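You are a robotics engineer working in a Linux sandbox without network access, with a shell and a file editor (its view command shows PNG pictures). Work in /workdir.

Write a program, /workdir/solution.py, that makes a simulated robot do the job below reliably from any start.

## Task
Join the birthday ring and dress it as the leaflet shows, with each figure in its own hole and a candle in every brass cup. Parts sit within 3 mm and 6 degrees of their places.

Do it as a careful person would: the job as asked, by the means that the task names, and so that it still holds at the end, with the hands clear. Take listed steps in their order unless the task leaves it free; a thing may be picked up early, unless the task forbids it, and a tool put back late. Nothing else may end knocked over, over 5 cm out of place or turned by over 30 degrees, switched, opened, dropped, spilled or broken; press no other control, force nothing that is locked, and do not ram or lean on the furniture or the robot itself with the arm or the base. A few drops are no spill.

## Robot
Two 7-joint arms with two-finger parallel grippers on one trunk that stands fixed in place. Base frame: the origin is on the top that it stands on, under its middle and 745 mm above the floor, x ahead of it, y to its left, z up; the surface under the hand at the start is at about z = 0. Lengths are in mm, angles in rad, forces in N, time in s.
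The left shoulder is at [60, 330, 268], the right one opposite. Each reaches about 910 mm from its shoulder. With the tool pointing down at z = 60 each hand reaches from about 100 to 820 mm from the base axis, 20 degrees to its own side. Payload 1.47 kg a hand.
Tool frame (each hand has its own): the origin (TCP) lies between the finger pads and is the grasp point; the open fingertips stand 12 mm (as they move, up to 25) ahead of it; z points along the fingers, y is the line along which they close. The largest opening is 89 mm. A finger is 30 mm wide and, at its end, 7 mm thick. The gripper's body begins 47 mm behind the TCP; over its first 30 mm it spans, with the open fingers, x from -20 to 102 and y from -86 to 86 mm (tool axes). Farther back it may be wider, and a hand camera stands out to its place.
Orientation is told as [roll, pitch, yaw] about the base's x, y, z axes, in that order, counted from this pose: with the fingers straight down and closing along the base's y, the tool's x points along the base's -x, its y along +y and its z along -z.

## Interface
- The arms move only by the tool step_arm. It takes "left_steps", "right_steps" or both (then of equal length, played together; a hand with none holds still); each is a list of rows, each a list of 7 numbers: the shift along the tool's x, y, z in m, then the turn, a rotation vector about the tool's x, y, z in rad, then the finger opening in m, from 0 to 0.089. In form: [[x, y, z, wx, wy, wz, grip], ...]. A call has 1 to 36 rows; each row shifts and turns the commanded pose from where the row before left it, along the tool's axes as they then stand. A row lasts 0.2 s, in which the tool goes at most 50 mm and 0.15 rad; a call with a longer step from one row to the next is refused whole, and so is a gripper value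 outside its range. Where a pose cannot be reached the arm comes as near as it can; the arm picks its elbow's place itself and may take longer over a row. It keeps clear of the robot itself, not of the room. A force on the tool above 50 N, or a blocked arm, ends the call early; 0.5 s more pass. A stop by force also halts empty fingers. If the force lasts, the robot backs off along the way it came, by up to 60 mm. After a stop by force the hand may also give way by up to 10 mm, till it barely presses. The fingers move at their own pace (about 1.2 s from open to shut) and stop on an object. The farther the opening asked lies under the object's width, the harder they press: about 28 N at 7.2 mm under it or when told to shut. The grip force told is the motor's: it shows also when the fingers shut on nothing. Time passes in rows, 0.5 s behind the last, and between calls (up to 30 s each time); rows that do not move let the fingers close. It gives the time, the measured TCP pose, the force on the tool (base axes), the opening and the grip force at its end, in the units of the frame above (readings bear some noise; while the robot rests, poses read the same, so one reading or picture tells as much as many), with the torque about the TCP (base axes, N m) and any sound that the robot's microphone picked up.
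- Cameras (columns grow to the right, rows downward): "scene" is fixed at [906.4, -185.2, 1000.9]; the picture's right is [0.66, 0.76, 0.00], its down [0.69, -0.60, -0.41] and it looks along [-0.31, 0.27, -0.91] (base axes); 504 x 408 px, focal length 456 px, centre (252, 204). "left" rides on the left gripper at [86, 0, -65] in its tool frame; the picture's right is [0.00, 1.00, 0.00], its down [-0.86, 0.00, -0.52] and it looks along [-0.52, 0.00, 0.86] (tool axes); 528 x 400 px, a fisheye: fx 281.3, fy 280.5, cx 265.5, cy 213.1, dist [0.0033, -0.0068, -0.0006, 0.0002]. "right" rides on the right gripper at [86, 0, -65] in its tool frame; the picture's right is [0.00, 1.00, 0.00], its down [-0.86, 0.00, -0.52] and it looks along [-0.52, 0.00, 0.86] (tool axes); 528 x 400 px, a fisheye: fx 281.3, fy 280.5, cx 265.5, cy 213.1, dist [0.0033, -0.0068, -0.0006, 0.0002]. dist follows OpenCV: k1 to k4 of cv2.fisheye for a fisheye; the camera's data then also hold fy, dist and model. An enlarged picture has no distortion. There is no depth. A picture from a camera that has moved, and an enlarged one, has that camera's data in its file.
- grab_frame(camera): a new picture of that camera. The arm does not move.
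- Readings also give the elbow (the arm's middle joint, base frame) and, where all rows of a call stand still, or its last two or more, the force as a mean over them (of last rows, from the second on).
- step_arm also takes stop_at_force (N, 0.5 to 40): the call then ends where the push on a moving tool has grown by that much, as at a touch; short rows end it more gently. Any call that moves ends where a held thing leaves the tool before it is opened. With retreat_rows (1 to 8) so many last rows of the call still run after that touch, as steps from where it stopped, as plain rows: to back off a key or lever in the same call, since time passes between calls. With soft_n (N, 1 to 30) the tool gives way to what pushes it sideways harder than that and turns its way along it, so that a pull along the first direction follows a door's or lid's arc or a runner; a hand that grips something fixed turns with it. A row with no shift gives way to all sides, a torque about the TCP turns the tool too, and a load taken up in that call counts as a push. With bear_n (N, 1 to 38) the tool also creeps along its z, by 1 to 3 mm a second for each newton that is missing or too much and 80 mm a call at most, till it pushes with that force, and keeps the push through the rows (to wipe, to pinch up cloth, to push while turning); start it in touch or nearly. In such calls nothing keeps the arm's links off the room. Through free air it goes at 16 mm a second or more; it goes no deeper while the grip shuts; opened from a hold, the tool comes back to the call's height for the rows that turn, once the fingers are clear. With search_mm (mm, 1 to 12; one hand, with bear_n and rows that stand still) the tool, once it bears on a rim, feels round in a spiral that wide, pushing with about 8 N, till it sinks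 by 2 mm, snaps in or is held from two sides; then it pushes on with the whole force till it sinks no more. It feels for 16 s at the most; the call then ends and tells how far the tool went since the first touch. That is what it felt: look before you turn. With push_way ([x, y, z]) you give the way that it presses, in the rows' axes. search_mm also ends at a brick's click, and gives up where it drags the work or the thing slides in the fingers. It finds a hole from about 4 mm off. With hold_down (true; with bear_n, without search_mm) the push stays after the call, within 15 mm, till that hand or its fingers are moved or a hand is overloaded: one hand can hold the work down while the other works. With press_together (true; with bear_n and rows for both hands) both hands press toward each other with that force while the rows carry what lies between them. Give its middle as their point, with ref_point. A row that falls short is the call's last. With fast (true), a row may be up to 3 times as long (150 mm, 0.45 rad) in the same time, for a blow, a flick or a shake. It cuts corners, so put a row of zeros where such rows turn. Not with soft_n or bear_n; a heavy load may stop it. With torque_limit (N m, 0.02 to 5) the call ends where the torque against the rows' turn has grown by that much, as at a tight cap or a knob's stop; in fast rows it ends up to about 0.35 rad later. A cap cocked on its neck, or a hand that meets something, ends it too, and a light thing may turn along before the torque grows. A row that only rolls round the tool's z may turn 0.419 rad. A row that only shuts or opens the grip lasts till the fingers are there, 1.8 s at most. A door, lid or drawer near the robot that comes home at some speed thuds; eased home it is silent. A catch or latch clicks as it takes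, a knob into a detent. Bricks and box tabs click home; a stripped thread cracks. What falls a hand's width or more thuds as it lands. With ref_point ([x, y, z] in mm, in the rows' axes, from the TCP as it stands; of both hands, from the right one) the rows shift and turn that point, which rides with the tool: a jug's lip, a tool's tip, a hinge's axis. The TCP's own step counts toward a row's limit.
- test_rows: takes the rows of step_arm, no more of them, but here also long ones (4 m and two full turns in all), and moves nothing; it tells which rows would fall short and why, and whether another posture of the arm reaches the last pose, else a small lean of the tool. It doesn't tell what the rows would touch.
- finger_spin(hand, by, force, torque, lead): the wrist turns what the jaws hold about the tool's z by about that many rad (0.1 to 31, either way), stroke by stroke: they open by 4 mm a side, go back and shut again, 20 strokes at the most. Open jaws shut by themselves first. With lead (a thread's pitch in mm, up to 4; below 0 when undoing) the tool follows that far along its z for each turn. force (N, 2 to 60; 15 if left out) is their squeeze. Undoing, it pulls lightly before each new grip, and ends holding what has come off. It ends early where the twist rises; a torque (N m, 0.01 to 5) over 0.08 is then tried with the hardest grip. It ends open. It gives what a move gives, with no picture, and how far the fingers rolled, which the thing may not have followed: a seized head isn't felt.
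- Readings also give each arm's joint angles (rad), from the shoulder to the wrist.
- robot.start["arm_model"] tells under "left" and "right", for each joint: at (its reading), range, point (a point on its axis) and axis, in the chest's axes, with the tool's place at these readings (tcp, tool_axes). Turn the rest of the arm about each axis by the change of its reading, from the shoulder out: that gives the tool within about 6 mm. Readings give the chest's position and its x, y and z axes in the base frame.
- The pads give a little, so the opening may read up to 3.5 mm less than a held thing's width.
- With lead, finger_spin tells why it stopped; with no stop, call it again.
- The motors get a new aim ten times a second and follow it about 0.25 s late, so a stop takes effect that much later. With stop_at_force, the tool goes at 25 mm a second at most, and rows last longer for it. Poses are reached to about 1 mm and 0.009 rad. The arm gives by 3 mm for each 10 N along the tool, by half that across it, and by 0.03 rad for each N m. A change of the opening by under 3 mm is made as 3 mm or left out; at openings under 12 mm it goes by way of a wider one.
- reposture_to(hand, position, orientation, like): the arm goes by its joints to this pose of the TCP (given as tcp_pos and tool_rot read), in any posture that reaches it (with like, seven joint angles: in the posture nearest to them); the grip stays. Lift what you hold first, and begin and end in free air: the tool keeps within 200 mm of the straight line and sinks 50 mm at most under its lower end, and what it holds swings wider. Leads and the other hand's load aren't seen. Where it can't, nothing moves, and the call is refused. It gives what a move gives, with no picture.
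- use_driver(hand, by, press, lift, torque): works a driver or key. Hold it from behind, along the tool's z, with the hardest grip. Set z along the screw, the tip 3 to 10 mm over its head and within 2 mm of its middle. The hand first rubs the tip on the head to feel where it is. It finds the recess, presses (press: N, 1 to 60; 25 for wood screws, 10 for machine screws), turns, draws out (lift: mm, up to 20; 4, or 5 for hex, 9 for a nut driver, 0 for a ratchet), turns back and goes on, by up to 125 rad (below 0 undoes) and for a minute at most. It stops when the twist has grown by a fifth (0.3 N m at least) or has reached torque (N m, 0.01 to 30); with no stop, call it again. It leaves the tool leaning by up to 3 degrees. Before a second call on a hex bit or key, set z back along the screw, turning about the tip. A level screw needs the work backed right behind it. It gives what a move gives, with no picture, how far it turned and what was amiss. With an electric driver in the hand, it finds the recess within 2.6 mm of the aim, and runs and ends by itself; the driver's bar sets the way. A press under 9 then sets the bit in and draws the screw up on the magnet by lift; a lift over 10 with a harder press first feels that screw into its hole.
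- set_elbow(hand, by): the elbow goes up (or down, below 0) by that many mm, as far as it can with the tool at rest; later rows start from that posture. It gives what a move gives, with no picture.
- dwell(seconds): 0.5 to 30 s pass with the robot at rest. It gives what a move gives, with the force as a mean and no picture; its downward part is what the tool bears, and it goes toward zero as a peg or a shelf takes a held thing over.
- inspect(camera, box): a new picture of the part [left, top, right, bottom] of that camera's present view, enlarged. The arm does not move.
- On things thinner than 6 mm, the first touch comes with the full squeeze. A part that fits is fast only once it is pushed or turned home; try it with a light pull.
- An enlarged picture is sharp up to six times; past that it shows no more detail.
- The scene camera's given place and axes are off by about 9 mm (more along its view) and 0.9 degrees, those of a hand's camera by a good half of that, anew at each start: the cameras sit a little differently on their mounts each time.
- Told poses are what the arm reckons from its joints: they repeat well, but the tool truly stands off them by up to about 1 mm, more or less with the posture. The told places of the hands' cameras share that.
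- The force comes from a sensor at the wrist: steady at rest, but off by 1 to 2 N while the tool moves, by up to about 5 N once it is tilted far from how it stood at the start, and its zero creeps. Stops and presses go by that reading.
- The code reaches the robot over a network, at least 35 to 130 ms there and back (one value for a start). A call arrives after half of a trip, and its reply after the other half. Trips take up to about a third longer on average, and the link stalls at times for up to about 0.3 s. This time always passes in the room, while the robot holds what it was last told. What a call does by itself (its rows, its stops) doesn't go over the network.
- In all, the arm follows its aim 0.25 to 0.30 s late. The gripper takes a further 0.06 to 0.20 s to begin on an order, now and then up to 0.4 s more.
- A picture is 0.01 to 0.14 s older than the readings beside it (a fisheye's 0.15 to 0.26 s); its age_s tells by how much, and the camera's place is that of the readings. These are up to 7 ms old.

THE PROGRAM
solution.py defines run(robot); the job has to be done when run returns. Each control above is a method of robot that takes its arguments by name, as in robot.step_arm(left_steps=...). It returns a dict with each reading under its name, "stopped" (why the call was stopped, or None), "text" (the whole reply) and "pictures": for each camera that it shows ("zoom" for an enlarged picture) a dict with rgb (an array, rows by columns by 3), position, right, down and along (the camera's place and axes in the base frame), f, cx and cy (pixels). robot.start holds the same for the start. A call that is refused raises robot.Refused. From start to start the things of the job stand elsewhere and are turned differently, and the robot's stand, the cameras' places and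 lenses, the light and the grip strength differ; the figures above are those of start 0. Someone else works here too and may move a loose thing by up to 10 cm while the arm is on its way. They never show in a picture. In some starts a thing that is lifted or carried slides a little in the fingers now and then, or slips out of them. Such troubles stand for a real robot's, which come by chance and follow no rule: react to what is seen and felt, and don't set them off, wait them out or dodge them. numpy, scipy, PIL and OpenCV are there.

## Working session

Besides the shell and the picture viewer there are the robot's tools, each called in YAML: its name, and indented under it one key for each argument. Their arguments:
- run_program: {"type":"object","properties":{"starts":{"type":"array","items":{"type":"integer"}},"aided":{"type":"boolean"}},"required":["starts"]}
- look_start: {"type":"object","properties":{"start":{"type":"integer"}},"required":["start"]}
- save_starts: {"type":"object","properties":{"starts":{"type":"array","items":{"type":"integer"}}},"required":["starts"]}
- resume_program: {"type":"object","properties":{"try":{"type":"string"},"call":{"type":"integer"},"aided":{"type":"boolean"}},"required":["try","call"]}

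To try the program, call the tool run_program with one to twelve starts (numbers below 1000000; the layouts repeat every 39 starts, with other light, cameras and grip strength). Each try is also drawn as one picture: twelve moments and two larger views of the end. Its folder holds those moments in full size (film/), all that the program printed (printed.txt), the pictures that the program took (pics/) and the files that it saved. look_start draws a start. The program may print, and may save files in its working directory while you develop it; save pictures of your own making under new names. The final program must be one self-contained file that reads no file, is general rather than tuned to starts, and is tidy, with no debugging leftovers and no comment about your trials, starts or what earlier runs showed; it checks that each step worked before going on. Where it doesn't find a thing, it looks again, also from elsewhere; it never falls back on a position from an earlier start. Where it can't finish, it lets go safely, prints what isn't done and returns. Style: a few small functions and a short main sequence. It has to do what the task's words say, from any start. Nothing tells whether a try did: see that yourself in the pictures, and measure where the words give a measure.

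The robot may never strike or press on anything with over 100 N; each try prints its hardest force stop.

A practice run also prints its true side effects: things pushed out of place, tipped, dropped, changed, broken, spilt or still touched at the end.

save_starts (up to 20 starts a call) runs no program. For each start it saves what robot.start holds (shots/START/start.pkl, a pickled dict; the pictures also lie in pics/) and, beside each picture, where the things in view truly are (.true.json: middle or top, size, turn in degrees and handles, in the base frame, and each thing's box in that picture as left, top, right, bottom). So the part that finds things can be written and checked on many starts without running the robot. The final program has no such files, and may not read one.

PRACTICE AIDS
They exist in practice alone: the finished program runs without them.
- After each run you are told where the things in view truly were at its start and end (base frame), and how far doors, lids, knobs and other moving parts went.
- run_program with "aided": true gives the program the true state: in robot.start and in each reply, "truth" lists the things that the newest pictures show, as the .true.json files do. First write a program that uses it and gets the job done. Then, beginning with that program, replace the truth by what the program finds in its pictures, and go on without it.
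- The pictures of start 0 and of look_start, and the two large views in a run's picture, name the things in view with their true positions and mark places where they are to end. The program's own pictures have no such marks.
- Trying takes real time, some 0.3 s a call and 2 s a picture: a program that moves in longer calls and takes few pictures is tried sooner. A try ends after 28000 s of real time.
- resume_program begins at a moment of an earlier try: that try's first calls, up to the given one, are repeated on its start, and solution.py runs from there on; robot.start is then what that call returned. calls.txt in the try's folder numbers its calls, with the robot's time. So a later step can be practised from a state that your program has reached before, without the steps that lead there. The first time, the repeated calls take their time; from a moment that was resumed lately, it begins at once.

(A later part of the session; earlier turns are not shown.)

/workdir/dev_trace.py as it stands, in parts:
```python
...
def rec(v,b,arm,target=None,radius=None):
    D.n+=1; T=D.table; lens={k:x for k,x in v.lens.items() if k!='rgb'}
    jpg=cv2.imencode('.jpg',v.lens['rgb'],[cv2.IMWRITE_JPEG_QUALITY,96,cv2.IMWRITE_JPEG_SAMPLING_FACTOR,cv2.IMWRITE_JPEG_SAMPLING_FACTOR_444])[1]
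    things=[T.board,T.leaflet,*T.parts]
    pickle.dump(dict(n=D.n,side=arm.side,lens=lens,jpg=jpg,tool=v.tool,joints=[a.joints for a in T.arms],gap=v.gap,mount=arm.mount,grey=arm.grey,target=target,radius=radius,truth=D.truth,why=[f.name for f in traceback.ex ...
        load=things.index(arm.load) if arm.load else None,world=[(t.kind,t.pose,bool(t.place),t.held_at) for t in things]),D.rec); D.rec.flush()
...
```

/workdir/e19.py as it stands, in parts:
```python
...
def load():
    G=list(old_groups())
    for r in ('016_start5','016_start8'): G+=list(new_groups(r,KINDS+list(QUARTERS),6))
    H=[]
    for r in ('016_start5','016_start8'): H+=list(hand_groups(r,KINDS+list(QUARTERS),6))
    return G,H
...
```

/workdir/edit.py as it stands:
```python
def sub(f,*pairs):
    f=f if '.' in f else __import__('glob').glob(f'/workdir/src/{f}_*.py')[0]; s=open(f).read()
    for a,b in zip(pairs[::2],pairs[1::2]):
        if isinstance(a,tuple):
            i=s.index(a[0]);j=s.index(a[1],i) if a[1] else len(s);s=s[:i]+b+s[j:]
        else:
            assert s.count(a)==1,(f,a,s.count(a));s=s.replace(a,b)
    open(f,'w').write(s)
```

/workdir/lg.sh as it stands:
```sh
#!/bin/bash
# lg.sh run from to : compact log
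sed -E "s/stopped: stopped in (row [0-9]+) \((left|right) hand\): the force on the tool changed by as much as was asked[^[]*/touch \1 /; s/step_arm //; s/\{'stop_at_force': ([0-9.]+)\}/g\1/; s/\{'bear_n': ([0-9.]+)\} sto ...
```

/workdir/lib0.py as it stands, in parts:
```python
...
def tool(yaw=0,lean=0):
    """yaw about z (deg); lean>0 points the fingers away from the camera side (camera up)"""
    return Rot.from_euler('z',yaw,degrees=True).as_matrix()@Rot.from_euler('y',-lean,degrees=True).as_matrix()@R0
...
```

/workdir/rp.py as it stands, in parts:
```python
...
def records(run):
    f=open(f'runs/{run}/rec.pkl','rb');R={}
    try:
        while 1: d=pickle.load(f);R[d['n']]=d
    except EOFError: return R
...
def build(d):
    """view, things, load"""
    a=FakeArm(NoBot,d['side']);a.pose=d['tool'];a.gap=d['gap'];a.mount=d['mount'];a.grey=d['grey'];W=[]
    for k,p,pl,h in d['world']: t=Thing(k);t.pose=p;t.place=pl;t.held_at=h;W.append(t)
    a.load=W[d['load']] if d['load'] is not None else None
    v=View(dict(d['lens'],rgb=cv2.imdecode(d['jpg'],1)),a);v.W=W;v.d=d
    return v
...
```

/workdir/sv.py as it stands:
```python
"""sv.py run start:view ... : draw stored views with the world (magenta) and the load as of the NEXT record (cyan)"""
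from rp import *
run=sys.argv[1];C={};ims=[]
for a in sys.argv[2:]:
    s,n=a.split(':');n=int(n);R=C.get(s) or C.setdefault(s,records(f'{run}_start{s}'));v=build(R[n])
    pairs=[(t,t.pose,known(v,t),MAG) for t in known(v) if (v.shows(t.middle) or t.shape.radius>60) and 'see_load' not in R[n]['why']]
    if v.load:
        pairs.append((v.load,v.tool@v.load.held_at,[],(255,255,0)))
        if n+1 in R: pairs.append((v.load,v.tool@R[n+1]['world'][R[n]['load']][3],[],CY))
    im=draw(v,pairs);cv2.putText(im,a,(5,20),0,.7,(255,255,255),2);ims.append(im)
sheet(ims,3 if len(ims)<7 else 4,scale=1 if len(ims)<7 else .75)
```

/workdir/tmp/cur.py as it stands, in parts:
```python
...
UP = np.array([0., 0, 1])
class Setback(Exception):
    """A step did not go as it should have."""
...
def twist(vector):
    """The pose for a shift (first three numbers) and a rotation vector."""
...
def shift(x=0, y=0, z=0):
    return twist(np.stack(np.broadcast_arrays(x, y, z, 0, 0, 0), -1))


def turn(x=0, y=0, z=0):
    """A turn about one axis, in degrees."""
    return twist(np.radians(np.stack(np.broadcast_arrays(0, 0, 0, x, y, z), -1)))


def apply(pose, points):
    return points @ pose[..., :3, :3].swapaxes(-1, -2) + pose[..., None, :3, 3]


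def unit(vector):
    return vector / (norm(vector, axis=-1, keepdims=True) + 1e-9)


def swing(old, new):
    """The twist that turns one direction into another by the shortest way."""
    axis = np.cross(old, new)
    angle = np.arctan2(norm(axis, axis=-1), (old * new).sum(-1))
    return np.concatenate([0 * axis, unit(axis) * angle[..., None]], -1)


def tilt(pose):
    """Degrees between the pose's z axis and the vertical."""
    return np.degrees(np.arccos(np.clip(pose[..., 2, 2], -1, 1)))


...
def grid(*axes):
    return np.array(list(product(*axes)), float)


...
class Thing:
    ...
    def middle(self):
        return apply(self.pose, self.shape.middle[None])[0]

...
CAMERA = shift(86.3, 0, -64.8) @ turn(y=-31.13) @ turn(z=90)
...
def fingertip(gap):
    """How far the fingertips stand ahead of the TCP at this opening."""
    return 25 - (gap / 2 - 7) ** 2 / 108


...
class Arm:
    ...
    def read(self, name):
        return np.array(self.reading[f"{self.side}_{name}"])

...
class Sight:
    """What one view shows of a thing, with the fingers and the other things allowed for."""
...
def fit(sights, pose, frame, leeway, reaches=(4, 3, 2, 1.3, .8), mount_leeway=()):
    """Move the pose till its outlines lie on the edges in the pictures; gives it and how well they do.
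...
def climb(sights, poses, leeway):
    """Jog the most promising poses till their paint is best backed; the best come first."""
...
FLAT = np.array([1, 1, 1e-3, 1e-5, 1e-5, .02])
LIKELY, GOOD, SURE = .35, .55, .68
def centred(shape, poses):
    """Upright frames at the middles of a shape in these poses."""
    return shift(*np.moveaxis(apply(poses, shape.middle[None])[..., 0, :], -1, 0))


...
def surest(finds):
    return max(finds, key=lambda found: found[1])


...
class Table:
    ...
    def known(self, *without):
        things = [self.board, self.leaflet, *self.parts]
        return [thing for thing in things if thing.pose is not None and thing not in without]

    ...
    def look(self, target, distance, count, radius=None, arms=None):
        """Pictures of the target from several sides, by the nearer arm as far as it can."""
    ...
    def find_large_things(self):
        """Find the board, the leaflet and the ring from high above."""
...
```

```bash
cd /workdir && ./lg.sh 023_start98 160 225; echo; ./lg.sh 023_start103 172 200
```

```text
 1322 c564 v140 lined up [614.7,-114.4,68.5] lean 10 [1.0,1.0,-0.6,1.0,0.4,1.2,0.9]
 1326 c566 v140 g4 touch row 14 [615.0,-114.2,78.4] [-0.2,0.4,0.9] 30.4 
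 1328 c567 v140 bear7 [615.3,-114.5,69.1] [-2.6,2.2,6.9] 30.4 
 1328 c567 v140 pressed True [0.6,-0.1,0.6]
 1361 c582 v143 ring 3 [1.3,1.6,0.5,0,0,0] q=0.89
 1361 c582 v143 fills True acorn red [0.4,-0.5,-0.4] t0 h0.0 q=0.93 [err [0.5,0.6,-1.0] T0]
 1361 c582 v143 == advance gnome blue
 1393 c594 v146 locate gnome [533.5,233.3,14.6] t94 h-84.7 q=0.85 [err [0.2,-1.1,0.1] T94]
 1393 c594 v146 plan gnome 24 left cost 10.7 lean 34 phi 60 w22.4 d[ 2. 0. 36.] 2s
 1393 c594 v146 move_aside
 1393 c594 v146 no plan gnome 80 limit 10 5s
 1393 c594 v146 no plan gnome 80 limit -1 0s
 1420 c602 v147 took gnome [-0.2,-0.4,0,0,0,0] q=0.69 gap 22.4
 1430 c606 v148 load [-1.8,-0.3,-2.6,0.3,36.3,-0.6] s=0.61 gap 22.4 [err [0.3,-0.2,6.9] T1]
 1431 c608 v149 ring 1 [-1.6,-3.6,0.2,0,0,-0.1] q=0.89
 1435 c611 v150 load [-1.9,-0.1,10.7,0,-13.4,-0.2] s=0.64 gap 22.4 [err [-3.5,-4.3,-5.2] T36]
 1436 c613 v151 ring 1 [0.3,1.2,-0.7,0,0,0.4] q=0.87
 1440 c616 v152 load [-0.2,0,-0.1,0,0,0] s=0.57 gap 22.4 [err [-4.5,-4.5,-4.6] T23]
 1441 c618 v153 ring 1 [0,0,0.2,0,0,0.2] q=0.91
 1441 c618 v153 lined up [528.1,-58.2,77.6] lean 37 [0.6,0.8,-0.2,1.2,0.7,1.5,-2.3]
 1446 c620 v153 g4 touch row 16 [529.2,-58.6,85.4] [1.5,-0.4,-0.7] 22.4 
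 1448 c621 v153 bear7 [529.6,-58.9,85.1] [0.7,-0.5,6.3] 22.4 
 1448 c621 v153 pressed False [1.5,-0.7,7.5]
 1452 c625 v154 load [0.1,0,0,0,0,0] s=0.59 gap 22.4 [err [-4.4,-4.9,-4.6] T23]
 1453 c627 v155 ring 1 [-0.2,-0.3,0,0,0,0] q=0.90
 1453 c627 v155 lined up [528.1,-58.4,77.5] lean 37 [0.6,0.8,-0.2,1.3,0.7,1.5,-2.3]
 1458 c629 v155 g4 touch row 15 [528.7,-58.6,85.3] [1.7,-0.5,-1.0] 22.4 
 1460 c630 v155 bear7 [529.2,-59.5,85.0] [0.1,0.2,7.5] 22.4 
 1462 c631 v155 bear7 [529.4,-59.7,85.0] [0.7,-0.1,7.1] 22.4 
 1462 c631 v155 pressed False [1.3,-1.3,7.5]
 1464 c632 v155 fell short left [3.4,-2.13,-4.49,0,0,0] [0.59,0.82,-0.17,1.26,0.7,1.44,-2.27]
 1466 c635 v156 load [0.2,-0.1,0.1,0,0,0] s=0.59 gap 22.4 [err [-4.2,-4.5,-4.4] T24]
 1467 c637 v157 ring 1 [0.2,0,-0.5,0,0,-0.1] q=0.89
 1467 c637 v157 lined up [528.7,-58.2,77.0] lean 37 [0.6,0.8,-0.2,1.3,0.7,1.5,-2.3]
 1472 c639 v157 g4 touch row 15 [527.5,-59.0,85.3] [1.1,-0.9,-0.9] 22.4 
 1474 c640 v157 bear7 [527.8,-59.7,85.1] [0.1,0,6.9] 22.4 
 1474 c640 v157 pressed False [0.9,-0.6,8.1]
 1478 c644 v158 load [-0.1,0,-0.1,0,0,0] s=0.63 gap 22.4 [err [-5.0,-5.2,-4.9] T23]
 1480 c646 v159 ring 1 [0.1,-0.5,0.1,0,0,-0.1] q=0.89
 1480 c646 v159 lined up [528.8,-58.7,77.1] lean 37 [0.6,0.8,-0.1,1.2,0.7,1.5,-2.3]
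 1484 c648 v159 g4 touch row 15 [530.4,-58.2,85.1] [1.7,-0.7,-0.9] 22.4 
 1486 c649 v159 bear7 [531.5,-58.5,85.0] [0.7,-0.5,5.9] 22.4 
 1486 c649 v159 pressed False [0.9,-0.7,7.9]
 1488 c650 v159 !! SETBACK in insert the gnome does not go into its place q=0.89
 1488 c650 v159 put_away
 1496 c652 v159 g3 touch row 14 [660.7,-235.9,65.5] [2.7,-0.1,-0.9] 22.4 
 1605 c689 v173 find gnome [666.1,-251.5,23.8] t94 h-54.4 [err [0.6,0.3,0] T94]
 1605 c689 v173 survey 25s board [575.9,-151.7,0] t0 h0.0 leaflet [371.1,-112.3,0] t0 h3.0
 1639 c701 v176 ring 3 [0.4,0.6,0.4,0,0,0.1] q=0.89
 1639 c701 v176 fills False cup yellow [-0.6,-0.4,-1.8] t7 h-0.0 q=0.73 [err [-0.3,0,-2.0] T0]
 1656 c710 v179 fills True cup yellow [-0.7,0,0.1] t0 h-0.0 q=0.84 [err [0,-0.1,-0.1] T0]
 1656 c710 v179 locate cup [515.0,-216.1,16.6] t0 h-170.4 q=0.84 [err [0,-0.1,-0.1] T0]
 1656 c710 v179 == advance gnome blue
 1684 c720 v182 locate gnome [665.5,-251.1,23.6] t94 h-48.4 q=0.90 [err [0,0.6,0.3] T94]
 1684 c720 v182 plan gnome 24 right cost 13.0 lean 34 phi 60 w22.4 d[ 1. 0. 41.] 3s
 1684 c720 v182 move_aside
 1684 c720 v182 plan gnome 80 right cost 11.0 lean 34 phi 60 w22.4 d[-0. 0. 40.] 8s
 1684 c720 v182 no plan gnome 80 limit 0 0s
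 1684 c720 v182 no plan gnome 80 limit -14 0s
 1710 c727 v183 took gnome [0.1,-0.1,0,0,0,0] q=0.77 gap 22.0
 1710 c727 v183 set_down
 1720 c731 v184 load [-1.7,-0.3,3.5,0.3,-2.5,0.9] s=0.69 gap 22.0 [err [1.1,0.3,-3.8] T1]
 1725 c733 v184 g3 touch row 11 [663.8,-280.6,60.3] [0,-0.3,1.3] 22.0 
 1728 c735 v184 == advance gnome blue
 1744 c744 v187 locate gnome [681.5,-264.4,9.2] t0 h-6.6 q=0.89 [err [0.5,-0.4,0.2] T0]
 1744 c744 v187 plan gnome 24 right cost 1.1 lean 0 phi -0 w25.0 d[ 0. 0. 17.] 1s

 1401 c626 v155 == advance candle yellow
 1425 c637 v158 locate candle [420.1,98.9,9.5] t0 h86.0 q=0.91 [err [0.1,0.9,0] T0]
 1425 c637 v158 plan candle 24 left cost 0.7 lean 0 phi -0 w12.0 d[ 0. 0. 44.] 0s
 1436 c644 v159 took candle [-0.1,0,0,0,0,0] q=0.90 gap 12.8
 1442 c647 v160 load [-2.0,0.8,3.5,-0.3,11.7,0] s=0.64 gap 12.8 [err [-0.7,0.3,-2.4] T0]
 1443 c649 v161 ring 1 [-0.8,2.1,-0.1,0,0,-0.3] q=0.92
 1446 c652 v162 load [-0.1,0,-0.1,0.2,0,0] s=0.67 gap 12.8 [err [0.2,1.3,-3.0] T12]
 1448 c654 v163 ring 1 [0.2,0,-0.1,0,0,0.2] q=0.91
 1448 c654 v163 lined up [463.3,-177.3,102.5] lean 12 [1.1,0.8,-0.1,1.2,-0.1,1.2,-1.2]
 1452 c656 v163 g4 touch row 14 [463.7,-177.3,113.9] [1.0,0.3,-0.6] 12.8 
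 1454 c657 v163 bear7 [464.0,-178.7,113.5] [-0.9,1.4,6.8] 12.8 
 1456 c658 v163 bear7 [463.6,-178.7,113.5] [0.4,0.2,6.3] 12.8 
 1456 c658 v163 pressed False [0.3,-1.4,11.0]
 1458 c659 v163 fell short left [-0.25,-1.76,-6.24,0,0,0] [1.07,0.77,-0.17,1.23,-0.09,1.22,-1.24]
 1460 c662 v164 load [-0.3,0,-0.2,-0.2,0,0] s=0.72 gap 12.8 [err [0.1,0.8,-2.8] T12]
 1461 c664 v165 ring 1 [0.1,0,0.1,0,0,-0.1] q=0.91
 1461 c664 v165 lined up [463.0,-177.3,102.3] lean 12 [1.1,0.8,-0.2,1.2,-0.1,1.2,-1.2]
 1466 c666 v165 g4 touch row 14 [463.4,-177.8,113.8] [0.7,0.1,-0.3] 12.8 
 1468 c667 v165 bear7 [464.0,-179.1,113.5] [-1.0,1.9,7.3] 12.8 
 1470 c668 v165 bear7 [463.5,-179.1,113.5] [0,0.4,6.5] 12.8 
 1470 c668 v165 pressed False [0.5,-1.8,11.2]
 1472 c669 v165 fell short left [-0.73,-2.26,-6.37,0,0,0] [1.06,0.76,-0.15,1.25,-0.1,1.2,-1.24]
 1474 c672 v166 load [0.2,0,0.2,-0.1,0,0] s=0.71 gap 12.8 [err [0.3,0.8,-2.6] T12]
 1475 c674 v167 ring 1 [0.1,0,0,0,0,0] q=0.91
 1475 c674 v167 lined up [463.2,-177.2,102.5] lean 12 [1.1,0.8,-0.2,1.2,-0.1,1.2,-1.2]
 1480 c676 v167 g4 touch row 13 [462.5,-179.1,113.4] [0.6,0.2,-0.8] 12.8 
 1482 c677 v167 bear7 [462.8,-179.7,113.2] [-0.6,1.5,6.8] 12.8 
 1484 c678 v167 bear7 [462.3,-179.9,113.1] [-0.1,1.0,7.2] 12.8 
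 1484 c678 v167 pressed False [0.3,-1.1,10.6]
```

```bash
cd /workdir && export OMP_NUM_THREADS=1 && cat > e43.py <<'E'
from rp import *
import cur
cv2.setNumThreads(1)
cases=pickle.load(open('tmp/calcases.pkl','rb'))
R=np.random.default_rng(1)
def setup(c,extra):
    V=[build(d) for d in c[1]];arm=V[0].arm
    for v in V: v.arm=arm
    E=twist(extra)
    for v in V: v.told=v.told@E
    arm.mount=np.eye(4)
    g=V[0].W[2]
    return V,arm,g,inv(E)@c[2]
def A(V,arm,g,reaches=(14,14,10,8,6,4,3,2,1,1,.7,.7)):
    S=[Sight(v,g,known(v,g)) for v in V]
    return fit(S,g.pose,g.pose,9*FLAT,reaches,(6,6,10,.012,.012,.012))
def B(V,arm,g): return A(V,arm,g,(30,30,22,22,14,14,10,8,6,4,3,2,1,1,.7,.7))
def C(V,arm,g): return A(V,arm,g,(40,30,22,16,12,8,6,4,3,2,1,1,.7,.7))
def Dd(V,arm,g): return A(V,arm,g,(*np.geomspace(30,.7,20),.7))
M={'A':A,'B':B,'C':C,'D':Dd}
for scale in (0,1):
    res={k:[] for k in M}
    for c in cases[::1 if scale==0 else 2]:
        extra=R.normal(size=6)*[3.5,3.5,6,.006,.006,.006]*scale
        for k,f in M.items():
            V,arm,g,true=setup(c,extra);p,s=f(V,arm,g)
            res[k].append((s,norm((arm.mount-true)[:3,3])))
    for k in M:
        r=np.array(res[k]);print(scale,k,'fails',(r[:,0]<SURE).sum(),'of',len(r),'min ok',r[r[:,0]>=SURE,0].min().round(2),'med',np.median(r[:,0]).round(2),'failed s',r[r[:,0]<SURE,0].round(2),'max err ok',r[r[:,0]>=SURE,1].max().round(1),flush=True)
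E
time python3 e43.py
```

```text
0 A fails 2 of 55 min ok 0.87 med 0.9 failed s [0.44 0.38] max err ok 1.0
0 B fails 3 of 55 min ok 0.87 med 0.9 failed s [0.37 0.5  0.58] max err ok 1.1
0 C fails 25 of 55 min ok 0.7 med 0.78 failed s [0.34 0.35 0.47 0.48 0.37 0.36 0.53 0.35 0.4  0.35 0.51 0.37 0.45 0.52
 0.36 0.5  0.37 0.4  0.35 0.32 0.4  0.32 0.34 0.39 0.46] max err ok 2.3
0 D fails 3 of 55 min ok 0.87 med 0.9 failed s [0.47 0.54 0.57] max err ok 1.1
1 A fails 0 of 28 min ok 0.8 med 0.9 failed s [] max err ok 1.2
1 B fails 0 of 28 min ok 0.87 med 0.9 failed s [] max err ok 1.1
1 C fails 7 of 28 min ok 0.88 med 0.89 failed s [0.35 0.35 0.4  0.33 0.39 0.37 0.44] max err ok 0.9
1 D fails 0 of 28 min ok 0.87 med 0.9 failed s [] max err ok 1.1
real	2m39.506s
user	2m38.849s
sys	0m0.262s
```

```bash
cd /workdir && export OMP_NUM_THREADS=1 && python3 - <<'E'
s=open('e43.py').read()
i=s.index('def B(');j=s.index('for scale')
s=s[:i]+'''def B(V,arm,g):
    S=[Sight(v,g,known(v,g)) for v in V]
    p=climb(S,np.array([g.pose]*3),FLAT*[8,8,1,1,1,1])[0]
    return fit(S,p,p,9*FLAT,(14,14,10,8,6,4,3,2,1,1,.7,.7),(6,6,10,.012,.012,.012))
def C(V,arm,g):
    S=[Sight(v,g,known(v,g)) for v in V]
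    def backing(m):
        arm.mount=m;return sum(s.backing(p[None])[0] for s in S)
    p=g.pose
    for _ in range(2):
        p=climb(S,np.array([p]*3),FLAT*[8,8,1,1,1,1])[0]
        arm.mount=max(shift(*grid(range(-15,16,3),range(-15,16,3)).T),key=backing)
    return fit(S,p,p,9*FLAT,(10,8,6,4,3,2,1,1,.7,.7),(6,6,10,.012,.012,.012))
def Dd(V,arm,g):
    S=[Sight(v,g,known(v,g)) for v in V]
    for k in range(10):
        p,s=fit(S,g.pose,g.pose,9*FLAT,(14,14,10,8,6,4,3,2,1,1,.7,.7),(6,6,10,.012,.012,.012))
        if s>.75: break
        arm.mount=shift(*R.normal(0,6,3))
    return p,s
M={'A':A,'B':B,'C':C,'D':Dd}
'''+s[j:]
s=s.replace("for scale in (0,1):","for scale in (0,1.5):")
open('e43.py','w').write(s)
E
time python3 e43.py
```

```text
0 A fails 2 of 55 min ok 0.87 med 0.9 failed s [0.44 0.38] max err ok 1.0
0 B fails 0 of 55 min ok 0.87 med 0.9 failed s [] max err ok 1.0
0 C fails 0 of 55 min ok 0.87 med 0.9 failed s [] max err ok 1.1
0 D fails 0 of 55 min ok 0.87 med 0.9 failed s [] max err ok 1.0
1.5 A fails 4 of 28 min ok 0.74 med 0.9 failed s [0.13 0.35 0.15 0.41] max err ok 3.6
1.5 B fails 2 of 28 min ok 0.87 med 0.9 failed s [0.38 0.58] max err ok 1.3
1.5 C fails 2 of 28 min ok 0.88 med 0.9 failed s [0.44 0.62] max err ok 1.4
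1.5 D fails 0 of 28 min ok 0.87 med 0.9 failed s [] max err ok 1.4
real	2m14.138s
user	2m13.535s
sys	0m0.310s
```

```bash
cd /workdir && export OMP_NUM_THREADS=1 && cp -r src tmp/src_023 && python3 - <<'E'
from edit import sub
sub('e',('        self.find_large_things()\n        for arm in self.arms:\n            views = [view for distance','    def find_large_things'),
'''        def fit_seat(guess):
            arm.mount = guess
            return *fit(sights, self.green.pose, self.green.pose, 9 * FLAT, (14, 14, 10, 8, 6, 4, 3, 2, 1, 1, .7, .7),
                        mount_leeway=(6, 6, 10, .012, .012, .012)), arm.mount

        self.find_large_things()
        for arm in self.arms:
            views = [view for distance in (280, 190) for view in self.look(self.green.middle, distance, 2, 90, [arm])]
            sights = self.sights(views, self.green)
            self.green.pose, support, arm.mount = surest(map(fit_seat, shift(*grid((-7, 0, 7), (-7, 0, 7)).T)))
            if support < SURE:
                arm.mount = np.eye(4)
                raise Setback(f"the {arm.side} camera cannot make out the green quarter")
        self.calibrated = True

''')
E
python3 sv.py 023 103:160 103:162 98:147 98:148 98:150 98:152; ./lg.sh 023_start93 | grep -n -B32 'SETBACK in insert' | head -12
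```

```text
162- 1588 c720 v182 locate candle [469.0,256.1,9.4] t0 h-70.4 q=0.91 [err [-1.0,0.1,-0.1] T0]
163- 1588 c720 v182 plan candle 24 left cost 0.7 lean 0 phi -0 w12.0 d[ 0. 0. 44.] 0s
164- 1599 c727 v183 took candle [-0.1,-0.1,0,0,0,0] q=0.91 gap 12.9
165- 1603 c730 v184 load [-2.1,0.3,3.5,-0.4,12.7,0.3] s=0.66 gap 12.9 [err [-0.8,-0.3,-3.7] T1]
166- 1604 c732 v185 ring 1 [-1.9,0.3,0.1,0,0,-0.1] q=0.95
167- 1608 c735 v186 load [-0.1,0.2,-0.1,-0.2,0,0] s=0.57 gap 12.9 [err [-0.2,0.6,-3.4] T13]
168- 1608 c737 v187 ring 1 [0,0.3,0.2,0,0,0] q=0.94
169- 1608 c737 v187 lined up [574.6,16.2,102.6] lean 13 [0.9,0.7,-0.4,1.4,0.1,1.2,-1.2]
170- 1613 c739 v187 g4 touch row 13 [575.3,15.9,113.3] [0.1,-0.3,0.1] 12.9 
171- 1615 c740 v187 bear7 [575.7,14.7,112.9] [-1.3,0,6.9] 12.9 
172- 1617 c741 v187 bear7 [575.2,14.8,112.8] [-0.8,-1.1,6.7] 12.9 
173- 1620 c742 v187 bear7 [575.0,14.2,112.8] [-0.7,-0.2,6.7] 12.9 
```

View /workdir/tmp/a.png

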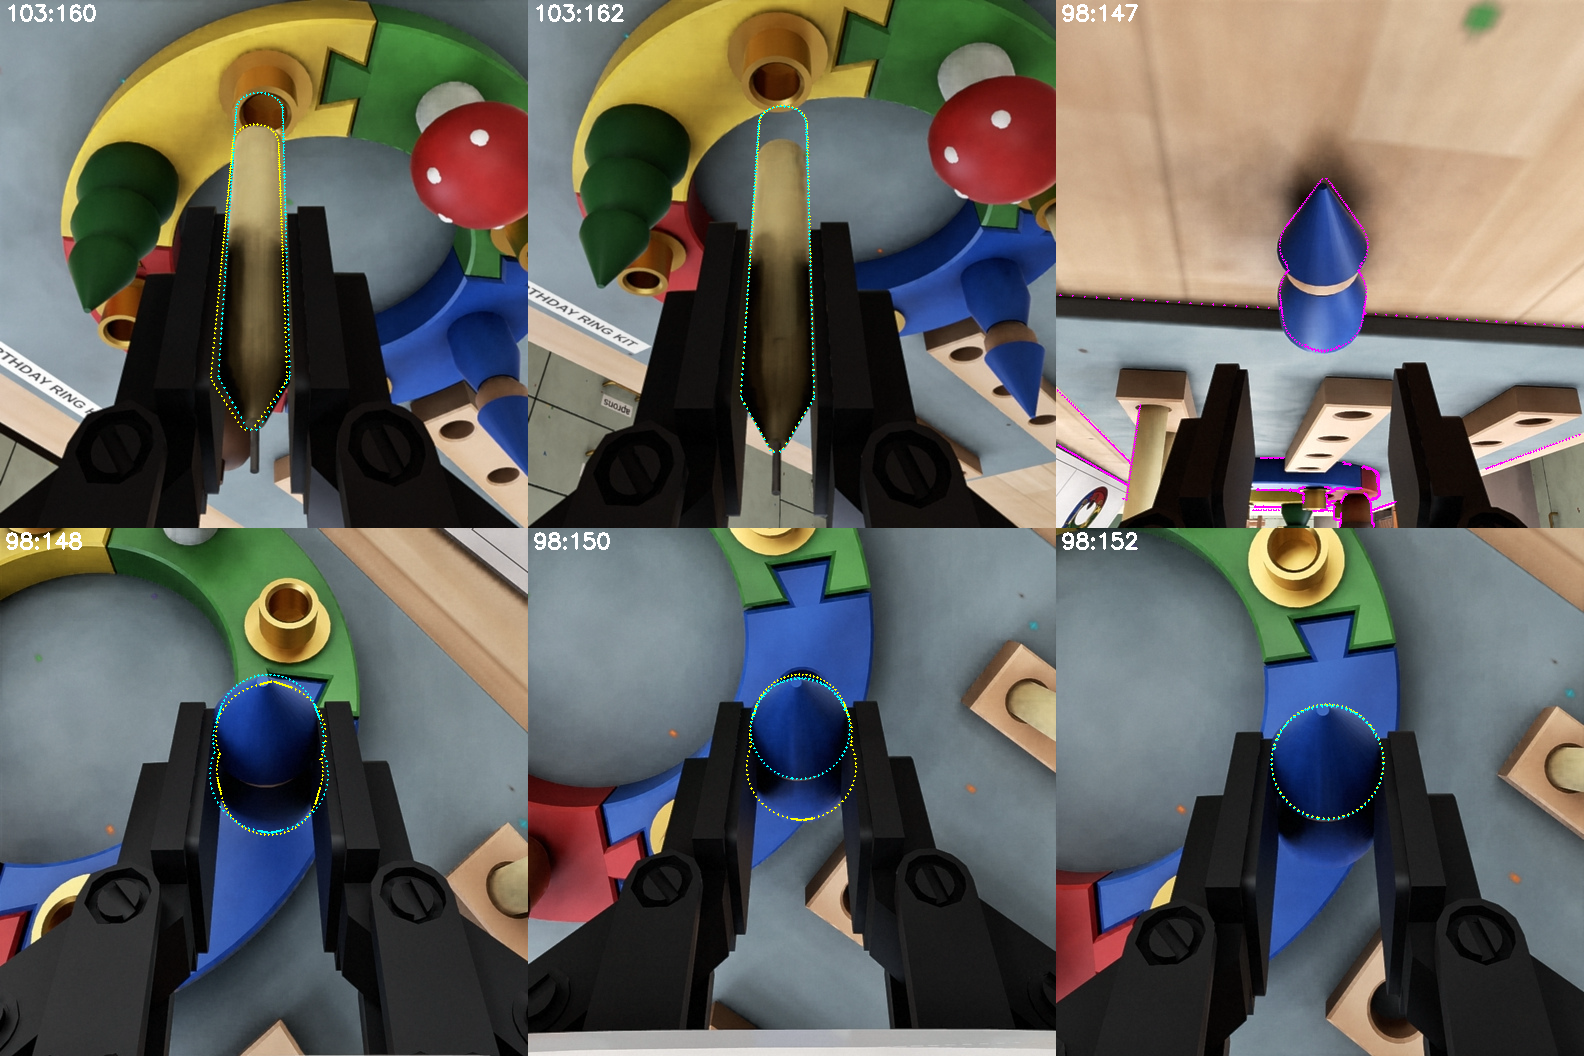

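```bash
cd /workdir && export OMP_NUM_THREADS=1 && cat > e44.py <<'E'
"""collect see_load cases"""
from rp import *
import os
cases=[]
for run in sorted(os.listdir('runs')):
    if run[:3] not in('017','018','019','020','022','023') or not os.path.exists(f'runs/{run}/rec.pkl'): continue
    R=records(run);seq=None
    for n,d in R.items():
        if 'take' in d['why']: seq=None
        if 'see_load' in d['why'] and d['load'] is not None:
            if seq is None: seq=[];cases.append((run,seq))
            seq.append(d)
pickle.dump(cases,open('tmp/loadcases.pkl','wb'));print(len(cases),sum(len(c[1]) for c in cases))
d=cases[-1][1][0];print({k:v for k,v in d['truth'][0].items()})
E
python3 e44.py
```

```text
552 652
{'name': 'yellow ring quarter', 'centre': [545.0, -214.0, 19.0], 'size': [142.0, 59.0, 20.0], 'yaw': -179.0, 'tilt': 0, 'foot_top_z': [9.0, 29.0]}
```

```bash
cd /workdir && export OMP_NUM_THREADS=1 && cat > e45.py <<'E'
from rp import *
import cur,sys
cv2.setNumThreads(1)
cases=pickle.load(open('tmp/loadcases.pkl','rb'))
def err(v,held):
    t=v.load;pose=v.tool@held;key={'cup':'candle cup','candle':'birthday candle'}.get(t.kind,t.kind)
    c=[x for x in v.d['truth'] if key in x['name']]
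    if not c: return None
    mid=apply(pose,t.shape.middle[None])[0]; x=min(c,key=lambda x:norm(mid-x['centre']))
    if norm(mid-x['centre'])>25: return None
    return norm(mid-x['centre']),tilt(pose)-x['tilt']
def V0(v,nominal,last):
    part=v.load;middle=centred(part.shape,last)
    sights, as_taken = [Sight(v, part, [])], v.tool @ last
    pads = v.tool @ shift(z=fingertip(v.gap) - 7)
    along_sight = pads @ twist(swing(UP, unit((middle - CAMERA)[:3, 3])))
    pose, support = fit(sights, as_taken, along_sight, [1, .3, .1, .01, .006, .01], (3, 2, 1.3, .8, .5))
    for swivel, slide in [(0, 0), *product((0, -12, 12, -30, 30, -50, 50), (-2, 4, 10))]:
        guess = shift(z=-slide) @ pads @ turn(y=swivel) @ inv(pads) @ as_taken
        slid = fit(sights, guess, pads, [2, .3, 2, .01, .1, .02], (6, 4, 3, 2, 1.3, .8, .5))
        if slid[1] > max(support + .1, .5 * bool(slide)):
            pose, support = slid
        if support > .55:
            break
    return inv(v.tool)@pose,support
def V1(v,nominal,last): return V0(v,nominal,nominal)
def bench(f,sel=None,quiet=False):
    out=[]
    for ci,(run,seq) in enumerate(cases):
        if sel is not None and ci not in sel: continue
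        nominal=last=seq[0]['world'][seq[0]['load']][3]
        for d in seq[:4]:
            v=build(d);last,s=f(v,nominal,last);e=err(v,last);e0=err(v,nominal)
            if e: out.append((ci,run,d['n'],v.load.kind,s,*e,*(e0 or (99,99))))
    bad=[o for o in out if o[5]>3 or abs(o[6])>4.5]
    print(f.__name__,len(out),'bad',len(bad),'mean',np.mean([min(o[5],3) for o in out]).round(2),'truly slid',sum(o[7]>3 or abs(o[8])>4.5 for o in out))
    if not quiet:
        for o in bad: print('  ',*o[:4],'s=%.2f err %.1f %.0f  nominal %.1f %.0f'%o[4:])
    return out
if __name__=='__main__':
    pickle.dump(bench(globals()[sys.argv[1]]),open(f'tmp/lb_{sys.argv[1]}.pkl','wb'))
E
(time python3 e45.py V0 > tmp/o0.txt) 2>&1 | grep real & python3 e45.py V1 > tmp/o1.txt; wait; cat tmp/o0.txt tmp/o1.txt
```

```text
real	1m23.946s
V0 642 bad 17 mean 1.26 truly slid 19
   8 017_start0 105 toadstool s=0.74 err 3.1 -2  nominal 0.5 -0
   8 017_start0 107 toadstool s=0.80 err 3.4 -2  nominal 0.6 -0
   8 017_start0 109 toadstool s=0.79 err 3.6 -2  nominal 0.7 -0
   150 020_start39 156 toadstool s=0.74 err 3.7 -1  nominal 3.1 -1
   214 020_start56 98 cup s=0.65 err 3.0 -0  nominal 1.7 -1
   351 023_start100 119 fir s=0.57 err 10.3 27  nominal 1.8 -1
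   351 023_start100 121 fir s=0.57 err 10.1 -28  nominal 2.1 0
   373 023_start103 160 candle s=0.64 err 2.5 12  nominal 1.1 0
   373 023_start103 162 candle s=0.67 err 3.3 -12  nominal 1.4 -0
   373 023_start103 164 candle s=0.74 err 2.9 -11  nominal 0.8 -0
   373 023_start103 166 candle s=0.72 err 2.8 -11  nominal 1.3 -0
   454 023_start113 150 fir s=0.39 err 4.0 -1  nominal 6.0 -2
   545 023_start98 148 gnome s=0.63 err 2.4 37  nominal 2.1 -1
   545 023_start98 150 gnome s=0.54 err 2.9 -35  nominal 1.8 0
   545 023_start98 152 gnome s=0.52 err 2.0 -8  nominal 1.6 -0
   545 023_start98 154 gnome s=0.52 err 2.1 -9  nominal 1.7 0
   546 023_start98 184 gnome s=0.69 err 4.0 1  nominal 1.3 -1
V1 642 bad 14 mean 1.24 truly slid 19
   8 017_start0 107 toadstool s=0.75 err 3.4 -3  nominal 0.6 -0
   8 017_start0 109 toadstool s=0.77 err 3.6 -3  nominal 0.7 -0
   13 017_start0 174 candle s=0.61 err 10.2 4  nominal 1.3 -0
   29 017_start1 202 gnome s=0.59 err 11.2 5  nominal 1.7 0
   150 020_start39 156 toadstool s=0.74 err 3.7 -1  nominal 3.1 -1
   214 020_start56 98 cup s=0.65 err 3.0 -0  nominal 1.7 -1
   351 023_start100 119 fir s=0.57 err 10.3 27  nominal 1.8 -1
   373 023_start103 160 candle s=0.64 err 2.5 12  nominal 1.1 0
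   454 023_start113 150 fir s=0.39 err 4.0 -1  nominal 6.0 -2
   545 023_start98 148 gnome s=0.63 err 2.4 37  nominal 2.1 -1
   545 023_start98 150 gnome s=0.58 err 3.4 0  nominal 1.8 0
   545 023_start98 152 gnome s=0.62 err 9.7 -18  nominal 1.6 -0
   545 023_start98 154 gnome s=0.64 err 9.8 -19  nominal 1.7 0
   546 023_start98 184 gnome s=0.69 err 4.0 1  nominal 1.3 -1
```

```bash
cd /workdir && export OMP_NUM_THREADS=1 && cat > e46.py <<'E'
from e45 import *
O=pickle.load(open('tmp/lb_V1.pkl','rb'));I={(o[1],o[2]):o for o in O}
rows=[]
for ci,(run,seq) in enumerate(cases):
    nominal=seq[0]['world'][seq[0]['load']][3]
    for d in seq[:3]:
        v=build(d);part=v.load;middle=centred(part.shape,nominal)
        sights=[Sight(v,part,[])];pads=v.tool@shift(z=fingertip(v.gap)-7)
        along=pads@twist(swing(UP,unit((middle-CAMERA)[:3,3])))
        p,s=fit(sights,v.tool@nominal,along,[1,.3,.1,.01,.006,.01],(3,2,1.3,.8,.5))
        p2,s2=fit(sights,v.tool@nominal,along,[1,1,.1,.02,.02,.02],(3,2,1.3,.8,.5))
        o=I.get((run,d['n']))
        rows.append((ci,run,d['n'],part.kind,s,s2,o))
        if s<.55 or o and (o[7]>3 or abs(o[8])>4.5): print(ci,run[:3]+':'+run[9:],d['n'],part.kind,'%.2f %.2f'%(s,s2),'-> %.2f err %.1f %.0f nom %.1f %.0f'%o[4:] if o else '')
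pickle.dump(rows,open('tmp/rows46.pkl','wb'))
E
python3 e46.py
```

```text
0 017:0 33 fir 0.55 0.60 -> 0.66 err 2.7 0 nom 1.2 -1
4 017:0 65 cup 0.48 0.58 -> 0.48 err 1.0 0 nom 0.5 1
5 017:0 74 cup 0.51 0.62 -> 0.51 err 1.3 0 nom 1.0 0
10 017:0 141 fir 0.55 0.62 -> 0.55 err 2.3 0 nom 2.1 0
10 017:0 143 fir 0.45 0.64 -> 0.45 err 2.1 0 nom 1.7 0
13 017:0 170 candle 0.49 0.59 -> 0.49 err 0.4 0 nom 0.9 0
13 017:0 172 candle 0.46 0.64 -> 0.46 err 0.3 -0 nom 1.1 -0
13 017:0 174 candle 0.51 0.65 -> 0.61 err 10.2 4 nom 1.3 -0
15 017:0 206 candle 0.48 0.61 -> 0.48 err 0.5 0 nom 0.8 0
19 017:1 72 blue 0.42 0.68 -> 0.42 err 0.9 0 nom 1.2 0
23 017:1 108 cup 0.32 0.66 -> 0.32 err 1.4 -2 nom 1.4 -2
25 017:1 158 cup 0.27 0.53 -> 0.45 err 1.9 1 nom 0.8 -1
29 017:1 200 gnome 0.37 0.66 -> 0.37 err 1.5 1 nom 1.0 0
29 017:1 202 gnome 0.48 0.56 -> 0.59 err 11.2 5 nom 1.7 0
29 017:1 204 gnome 0.46 0.55 -> 0.46 err 2.2 -0 nom 1.8 -0
30 017:1 229 gnome 0.18 0.58 -> 0.35 err 1.3 2 nom 2.3 -1
33 017:11 50 red 0.49 0.57 -> 0.77 err 1.3 0 nom 4.5 0
33 017:11 52 red 0.49 0.56 -> 0.77 err 0.8 -1 nom 3.9 -0
39 017:11 109 toadstool 0.53 0.69 -> 0.53 err 1.2 1 nom 1.4 0
39 017:11 111 toadstool 0.50 0.67 -> 0.50 err 1.5 0 nom 1.6 0
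47 017:12 35 yellow 0.26 0.40 -> 0.62 err 1.5 1 nom 0.4 -8
47 017:12 37 yellow 0.27 0.42 -> 0.61 err 1.6 -1 nom 0.8 8
55 017:12 123 toadstool 0.54 0.62 -> 0.66 err 1.7 -0 nom 0.6 -1
56 017:12 132 fir 0.46 0.56 -> 0.61 err 1.3 0 nom 0.3 0
56 017:12 134 fir 0.51 0.59 -> 0.64 err 1.6 -1 nom 1.2 -1
58 017:12 154 gnome 0.47 0.51 -> 0.61 err 1.6 0 nom 1.4 1
58 017:12 156 gnome 0.51 0.54 -> 0.71 err 1.6 -1 nom 1.5 0
78 017:14 41 yellow 0.54 0.57 -> 0.70 err 0.8 0 nom 1.7 0
96 017:27 39 red 0.65 0.72 -> 0.78 err 2.2 -0 nom 3.1 -1
101 017:27 115 cup 0.52 0.59 -> 0.52 err 1.2 0 nom 1.7 0
105 017:5 70 blue 0.37 0.48 -> 0.61 err 1.1 -0 nom 2.0 -1
105 017:5 72 blue 0.38 0.49 -> 0.63 err 0.4 0 nom 1.8 0
120 017:7 69 blue 0.52 0.60 -> 0.52 err 0.7 0 nom 1.3 0
129 017:7 165 gnome 0.51 0.56 -> 0.65 err 1.0 0 nom 1.7 -1
132 017:7 206 candle 0.53 0.75 -> 0.53 err 2.0 1 nom 1.4 0
132 017:7 208 candle 0.49 0.77 -> 0.49 err 1.0 1 nom 0.7 1
141 020:39 38 fir 0.44 0.59 -> 0.61 err 2.3 2 nom 2.3 0
150 020:39 156 toadstool 0.74 0.76 -> 0.74 err 3.7 -1 nom 3.1 -1
162 020:40 68 cup 0.54 0.58 -> 0.72 err 1.5 1 nom 1.0 0
169 020:40 171 candle 0.55 0.64 -> 0.66 err 1.7 1 nom 0.8 -1
177 020:46 43 yellow 0.40 0.44 -> 0.69 err 1.1 1 nom 5.2 0
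177 020:46 45 yellow 0.44 0.46 -> 0.71 err 0.6 0 nom 4.8 1
180 020:46 93 cup 0.51 0.54 -> 0.63 err 1.1 -1 nom 1.3 -0
186 020:46 185 fir 0.46 0.50 -> 0.65 err 1.6 1 nom 2.8 -4
186 020:46 187 fir 0.46 0.50 -> 0.67 err 1.2 -1 nom 2.7 4
203 020:52 163 acorn 0.50 0.50 -> 0.68 err 1.9 -1 nom 1.3 -1
213 020:56 89 cup 0.49 0.58 -> 0.64 err 2.2 0 nom 2.3 0
214 020:56 98 cup 0.54 0.58 -> 0.65 err 3.0 -0 nom 1.7 -1
216 020:56 112 cup 0.70 0.70 -> 0.70 err 2.8 -1 nom 3.2 -1
218 020:56 130 fir 0.43 0.53 -> 0.61 err 2.4 1 nom 2.2 0
236 020:58 143 fir 0.39 0.53 -> 0.62 err 1.6 1 nom 2.2 -1
243 020:59 35 yellow 0.39 0.45 -> 0.75 err 0.4 -0 nom 6.2 -1
243 020:59 37 yellow 0.39 0.47 -> 0.76 err 0.6 0 nom 6.4 1
244 020:59 67 red 0.50 0.68 -> 0.67 err 0.9 1 nom 1.3 0
244 020:59 69 red 0.54 0.70 -> 0.66 err 0.4 0 nom 1.4 1
251 020:65 73 cup 0.53 0.55 -> 0.53 err 1.1 -1 nom 1.1 -1
255 020:65 109 toadstool 0.50 0.61 -> 0.68 err 2.1 1 nom 2.2 0
269 020:66 55 blue 0.35 0.57 -> 0.62 err 0.9 0 nom 1.6 -5
269 020:66 57 blue 0.37 0.60 -> 0.67 err 1.0 -1 nom 1.5 4
282 020:71 66 blue 0.48 0.58 -> 0.62 err 1.2 1 nom 1.6 0
287 020:71 111 toadstool 0.51 0.58 -> 0.62 err 2.1 0 nom 0.6 -1
318 022:110 159 gnome 0.54 0.57 -> 0.71 err 1.3 0 nom 2.7 0
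323 022:82 38 fir 0.53 0.56 -> 0.70 err 2.8 1 nom 1.1 -1
327 022:82 92 red 0.55 0.68 -> 0.68 err 1.1 1 nom 1.6 0
337 022:82 181 gnome 0.50 0.56 -> 0.60 err 1.5 1 nom 0.7 0
347 023:100 81 cup 0.54 0.59 -> 0.71 err 0.6 1 nom 1.7 0
351 023:100 119 fir 0.45 0.64 -> 0.57 err 10.3 27 nom 1.8 -1
352 023:100 150 fir 0.46 0.56 -> 0.76 err 1.3 -1 nom 1.4 -3
352 023:100 152 fir 0.47 0.60 -> 0.74 err 1.0 -2 nom 1.4 1
352 023:100 154 fir 0.42 0.59 -> 0.72 err 1.1 -2 nom 1.0 1
356 023:100 204 candle 0.51 0.59 -> 0.51 err 1.6 1 nom 1.4 0
359 023:100 231 candle 0.54 0.64 -> 0.54 err 0.8 1 nom 1.0 0
363 023:103 59 cup 0.54 0.61 -> 0.54 err 0.8 0 nom 0.2 0
365 023:103 77 cup 0.54 0.58 -> 0.54 err 1.8 -1 nom 2.3 -1
369 023:103 115 fir 0.53 0.59 -> 0.65 err 0.9 1 nom 1.9 0
373 023:103 160 candle 0.49 0.80 -> 0.64 err 2.5 12 nom 1.1 0
376 023:103 207 candle 0.52 0.82 -> 0.64 err 1.6 1 nom 2.5 0
404 023:107 111 fir 0.46 0.59 -> 0.59 err 1.7 1 nom 1.3 0
421 023:111 123 fir 0.46 0.47 -> 0.65 err 2.3 0 nom 0.4 -0
428 023:111 184 candle 0.49 0.82 -> 0.65 err 2.1 0 nom 1.1 0
433 023:112 66 blue 0.54 0.72 -> 0.54 err 0.8 -2 nom 0.5 -2
439 023:112 127 fir 0.49 0.56 -> 0.61 err 1.0 2 nom 1.1 -1
452 023:113 130 cup 0.55 0.58 -> 0.55 err 1.5 -1 nom 1.5 -1
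452 023:113 132 cup 0.50 0.56 -> 0.50 err 1.7 -1 nom 1.7 -1
454 023:113 150 fir 0.29 0.39 -> 0.39 err 4.0 -1 nom 6.0 -2
473 023:115 190 acorn 0.50 0.50 -> 0.77 err 2.3 1 nom 1.7 0
481 023:80 43 yellow 0.52 0.63 -> 0.52 err 1.8 0 nom 2.5 0
483 023:80 61 blue 0.49 0.50 -> 0.77 err 0.7 -0 nom 5.1 -1
483 023:80 63 blue 0.50 0.51 -> 0.78 err 0.7 0 nom 5.1 0
483 023:80 65 blue 0.38 0.40 -> 0.75 err 0.5 -1 nom 5.5 -5
486 023:80 94 cup 0.41 0.42 -> 0.60 err 1.1 0 nom 4.1 0
486 023:80 96 cup 0.36 0.39 -> 0.52 err 1.3 1 nom 4.2 0
488 023:80 114 toadstool 0.50 0.54 -> 0.70 err 2.1 1 nom 1.8 0
496 023:88 35 fir 0.55 0.62 -> 0.68 err 2.2 2 nom 0.7 0
525 023:93 148 gnome 0.50 0.61 -> 0.70 err 1.0 0 nom 0.7 0
529 023:93 186 candle 0.49 0.63 -> 0.49 err 0.9 -0 nom 1.0 -0
529 023:93 188 candle 0.49 0.64 -> 0.49 err 1.3 -0 nom 1.3 -0
538 023:98 90 cup 0.50 0.50 -> 0.50 err 2.2 -1 nom 1.8 -1
542 023:98 125 fir 0.50 0.61 -> 0.50 err 2.3 -0 nom 2.5 -1
545 023:98 148 gnome 0.52 0.52 -> 0.63 err 2.4 37 nom 2.1 -1
545 023:98 150 gnome 0.45 0.60 -> 0.58 err 3.4 0 nom 1.8 0
545 023:98 152 gnome 0.48 0.49 -> 0.62 err 9.7 -18 nom 1.6 -0
546 023:98 184 gnome 0.53 0.68 -> 0.69 err 4.0 1 nom 1.3 -1
```

```bash
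cd /workdir && export OMP_NUM_THREADS=1 && python3 - <<'E'
s=open('e45.py').read()
s=s.replace('def bench(','''def V2(v,nominal,last,L1=[1,1,.1,.02,.006,.02],gain=.1,far=.15,enough=.55):
    part=v.load;middle=centred(part.shape,nominal)
    sights, as_taken = [Sight(v, part, [])], v.tool @ nominal
    pads = v.tool @ shift(z=fingertip(v.gap) - 7)
    along_sight = pads @ twist(swing(UP, unit((middle - CAMERA)[:3, 3])))
    pose, support = fit(sights, as_taken, along_sight, L1, (3, 2, 1.3, .8, .5))
    for swivel, slide in [(0, 0), *product((0, -12, 12, -30, 30, -50, 50), (-2, 4, 10))]:
        guess = shift(z=-slide) @ pads @ turn(y=swivel) @ inv(pads) @ as_taken
        slid = fit(sights, guess, pads, [2, 1, 2, .02, .1, .02], (6, 4, 3, 2, 1.3, .8, .5))
        if slid[1] > max(support + (far if slide else gain), .5 * bool(slide)):
            pose, support = slid
        if support > enough:
            break
    return inv(v.tool)@pose,support
def V3(v,nominal,last): return V2(v,nominal,last,gain=.13,far=.2,enough=.58)
def bench(''')
open('e45.py','w').write(s)
E
python3 e45.py V2 > tmp/o0.txt & python3 e45.py V3 > tmp/o1.txt; wait; cat tmp/o0.txt tmp/o1.txt
```

```text
V2 642 bad 8 mean 1.31 truly slid 19
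   8 017_start0 103 toadstool s=0.80 err 4.0 2  nominal 0.4 -1
   8 017_start0 105 toadstool s=0.81 err 3.4 -3  nominal 0.5 -0
   8 017_start0 107 toadstool s=0.75 err 3.2 -3  nominal 0.6 -0
   8 017_start0 109 toadstool s=0.81 err 3.8 -3  nominal 0.7 -0
   30 017_start1 229 gnome s=0.65 err 3.9 0  nominal 2.3 -1
   150 020_start39 156 toadstool s=0.77 err 3.7 -1  nominal 3.1 -1
   454 023_start113 150 fir s=0.67 err 3.7 1  nominal 6.0 -2
   545 023_start98 148 gnome s=0.74 err 7.3 35  nominal 2.1 -1
V3 642 bad 7 mean 1.31 truly slid 19
   8 017_start0 103 toadstool s=0.80 err 4.0 2  nominal 0.4 -1
   8 017_start0 105 toadstool s=0.81 err 3.4 -3  nominal 0.5 -0
   8 017_start0 109 toadstool s=0.81 err 3.8 -3  nominal 0.7 -0
   30 017_start1 229 gnome s=0.65 err 3.9 0  nominal 2.3 -1
   150 020_start39 156 toadstool s=0.77 err 3.7 -1  nominal 3.1 -1
   454 023_start113 150 fir s=0.67 err 3.7 1  nominal 6.0 -2
   545 023_start98 148 gnome s=0.74 err 7.3 35  nominal 2.1 -1
```

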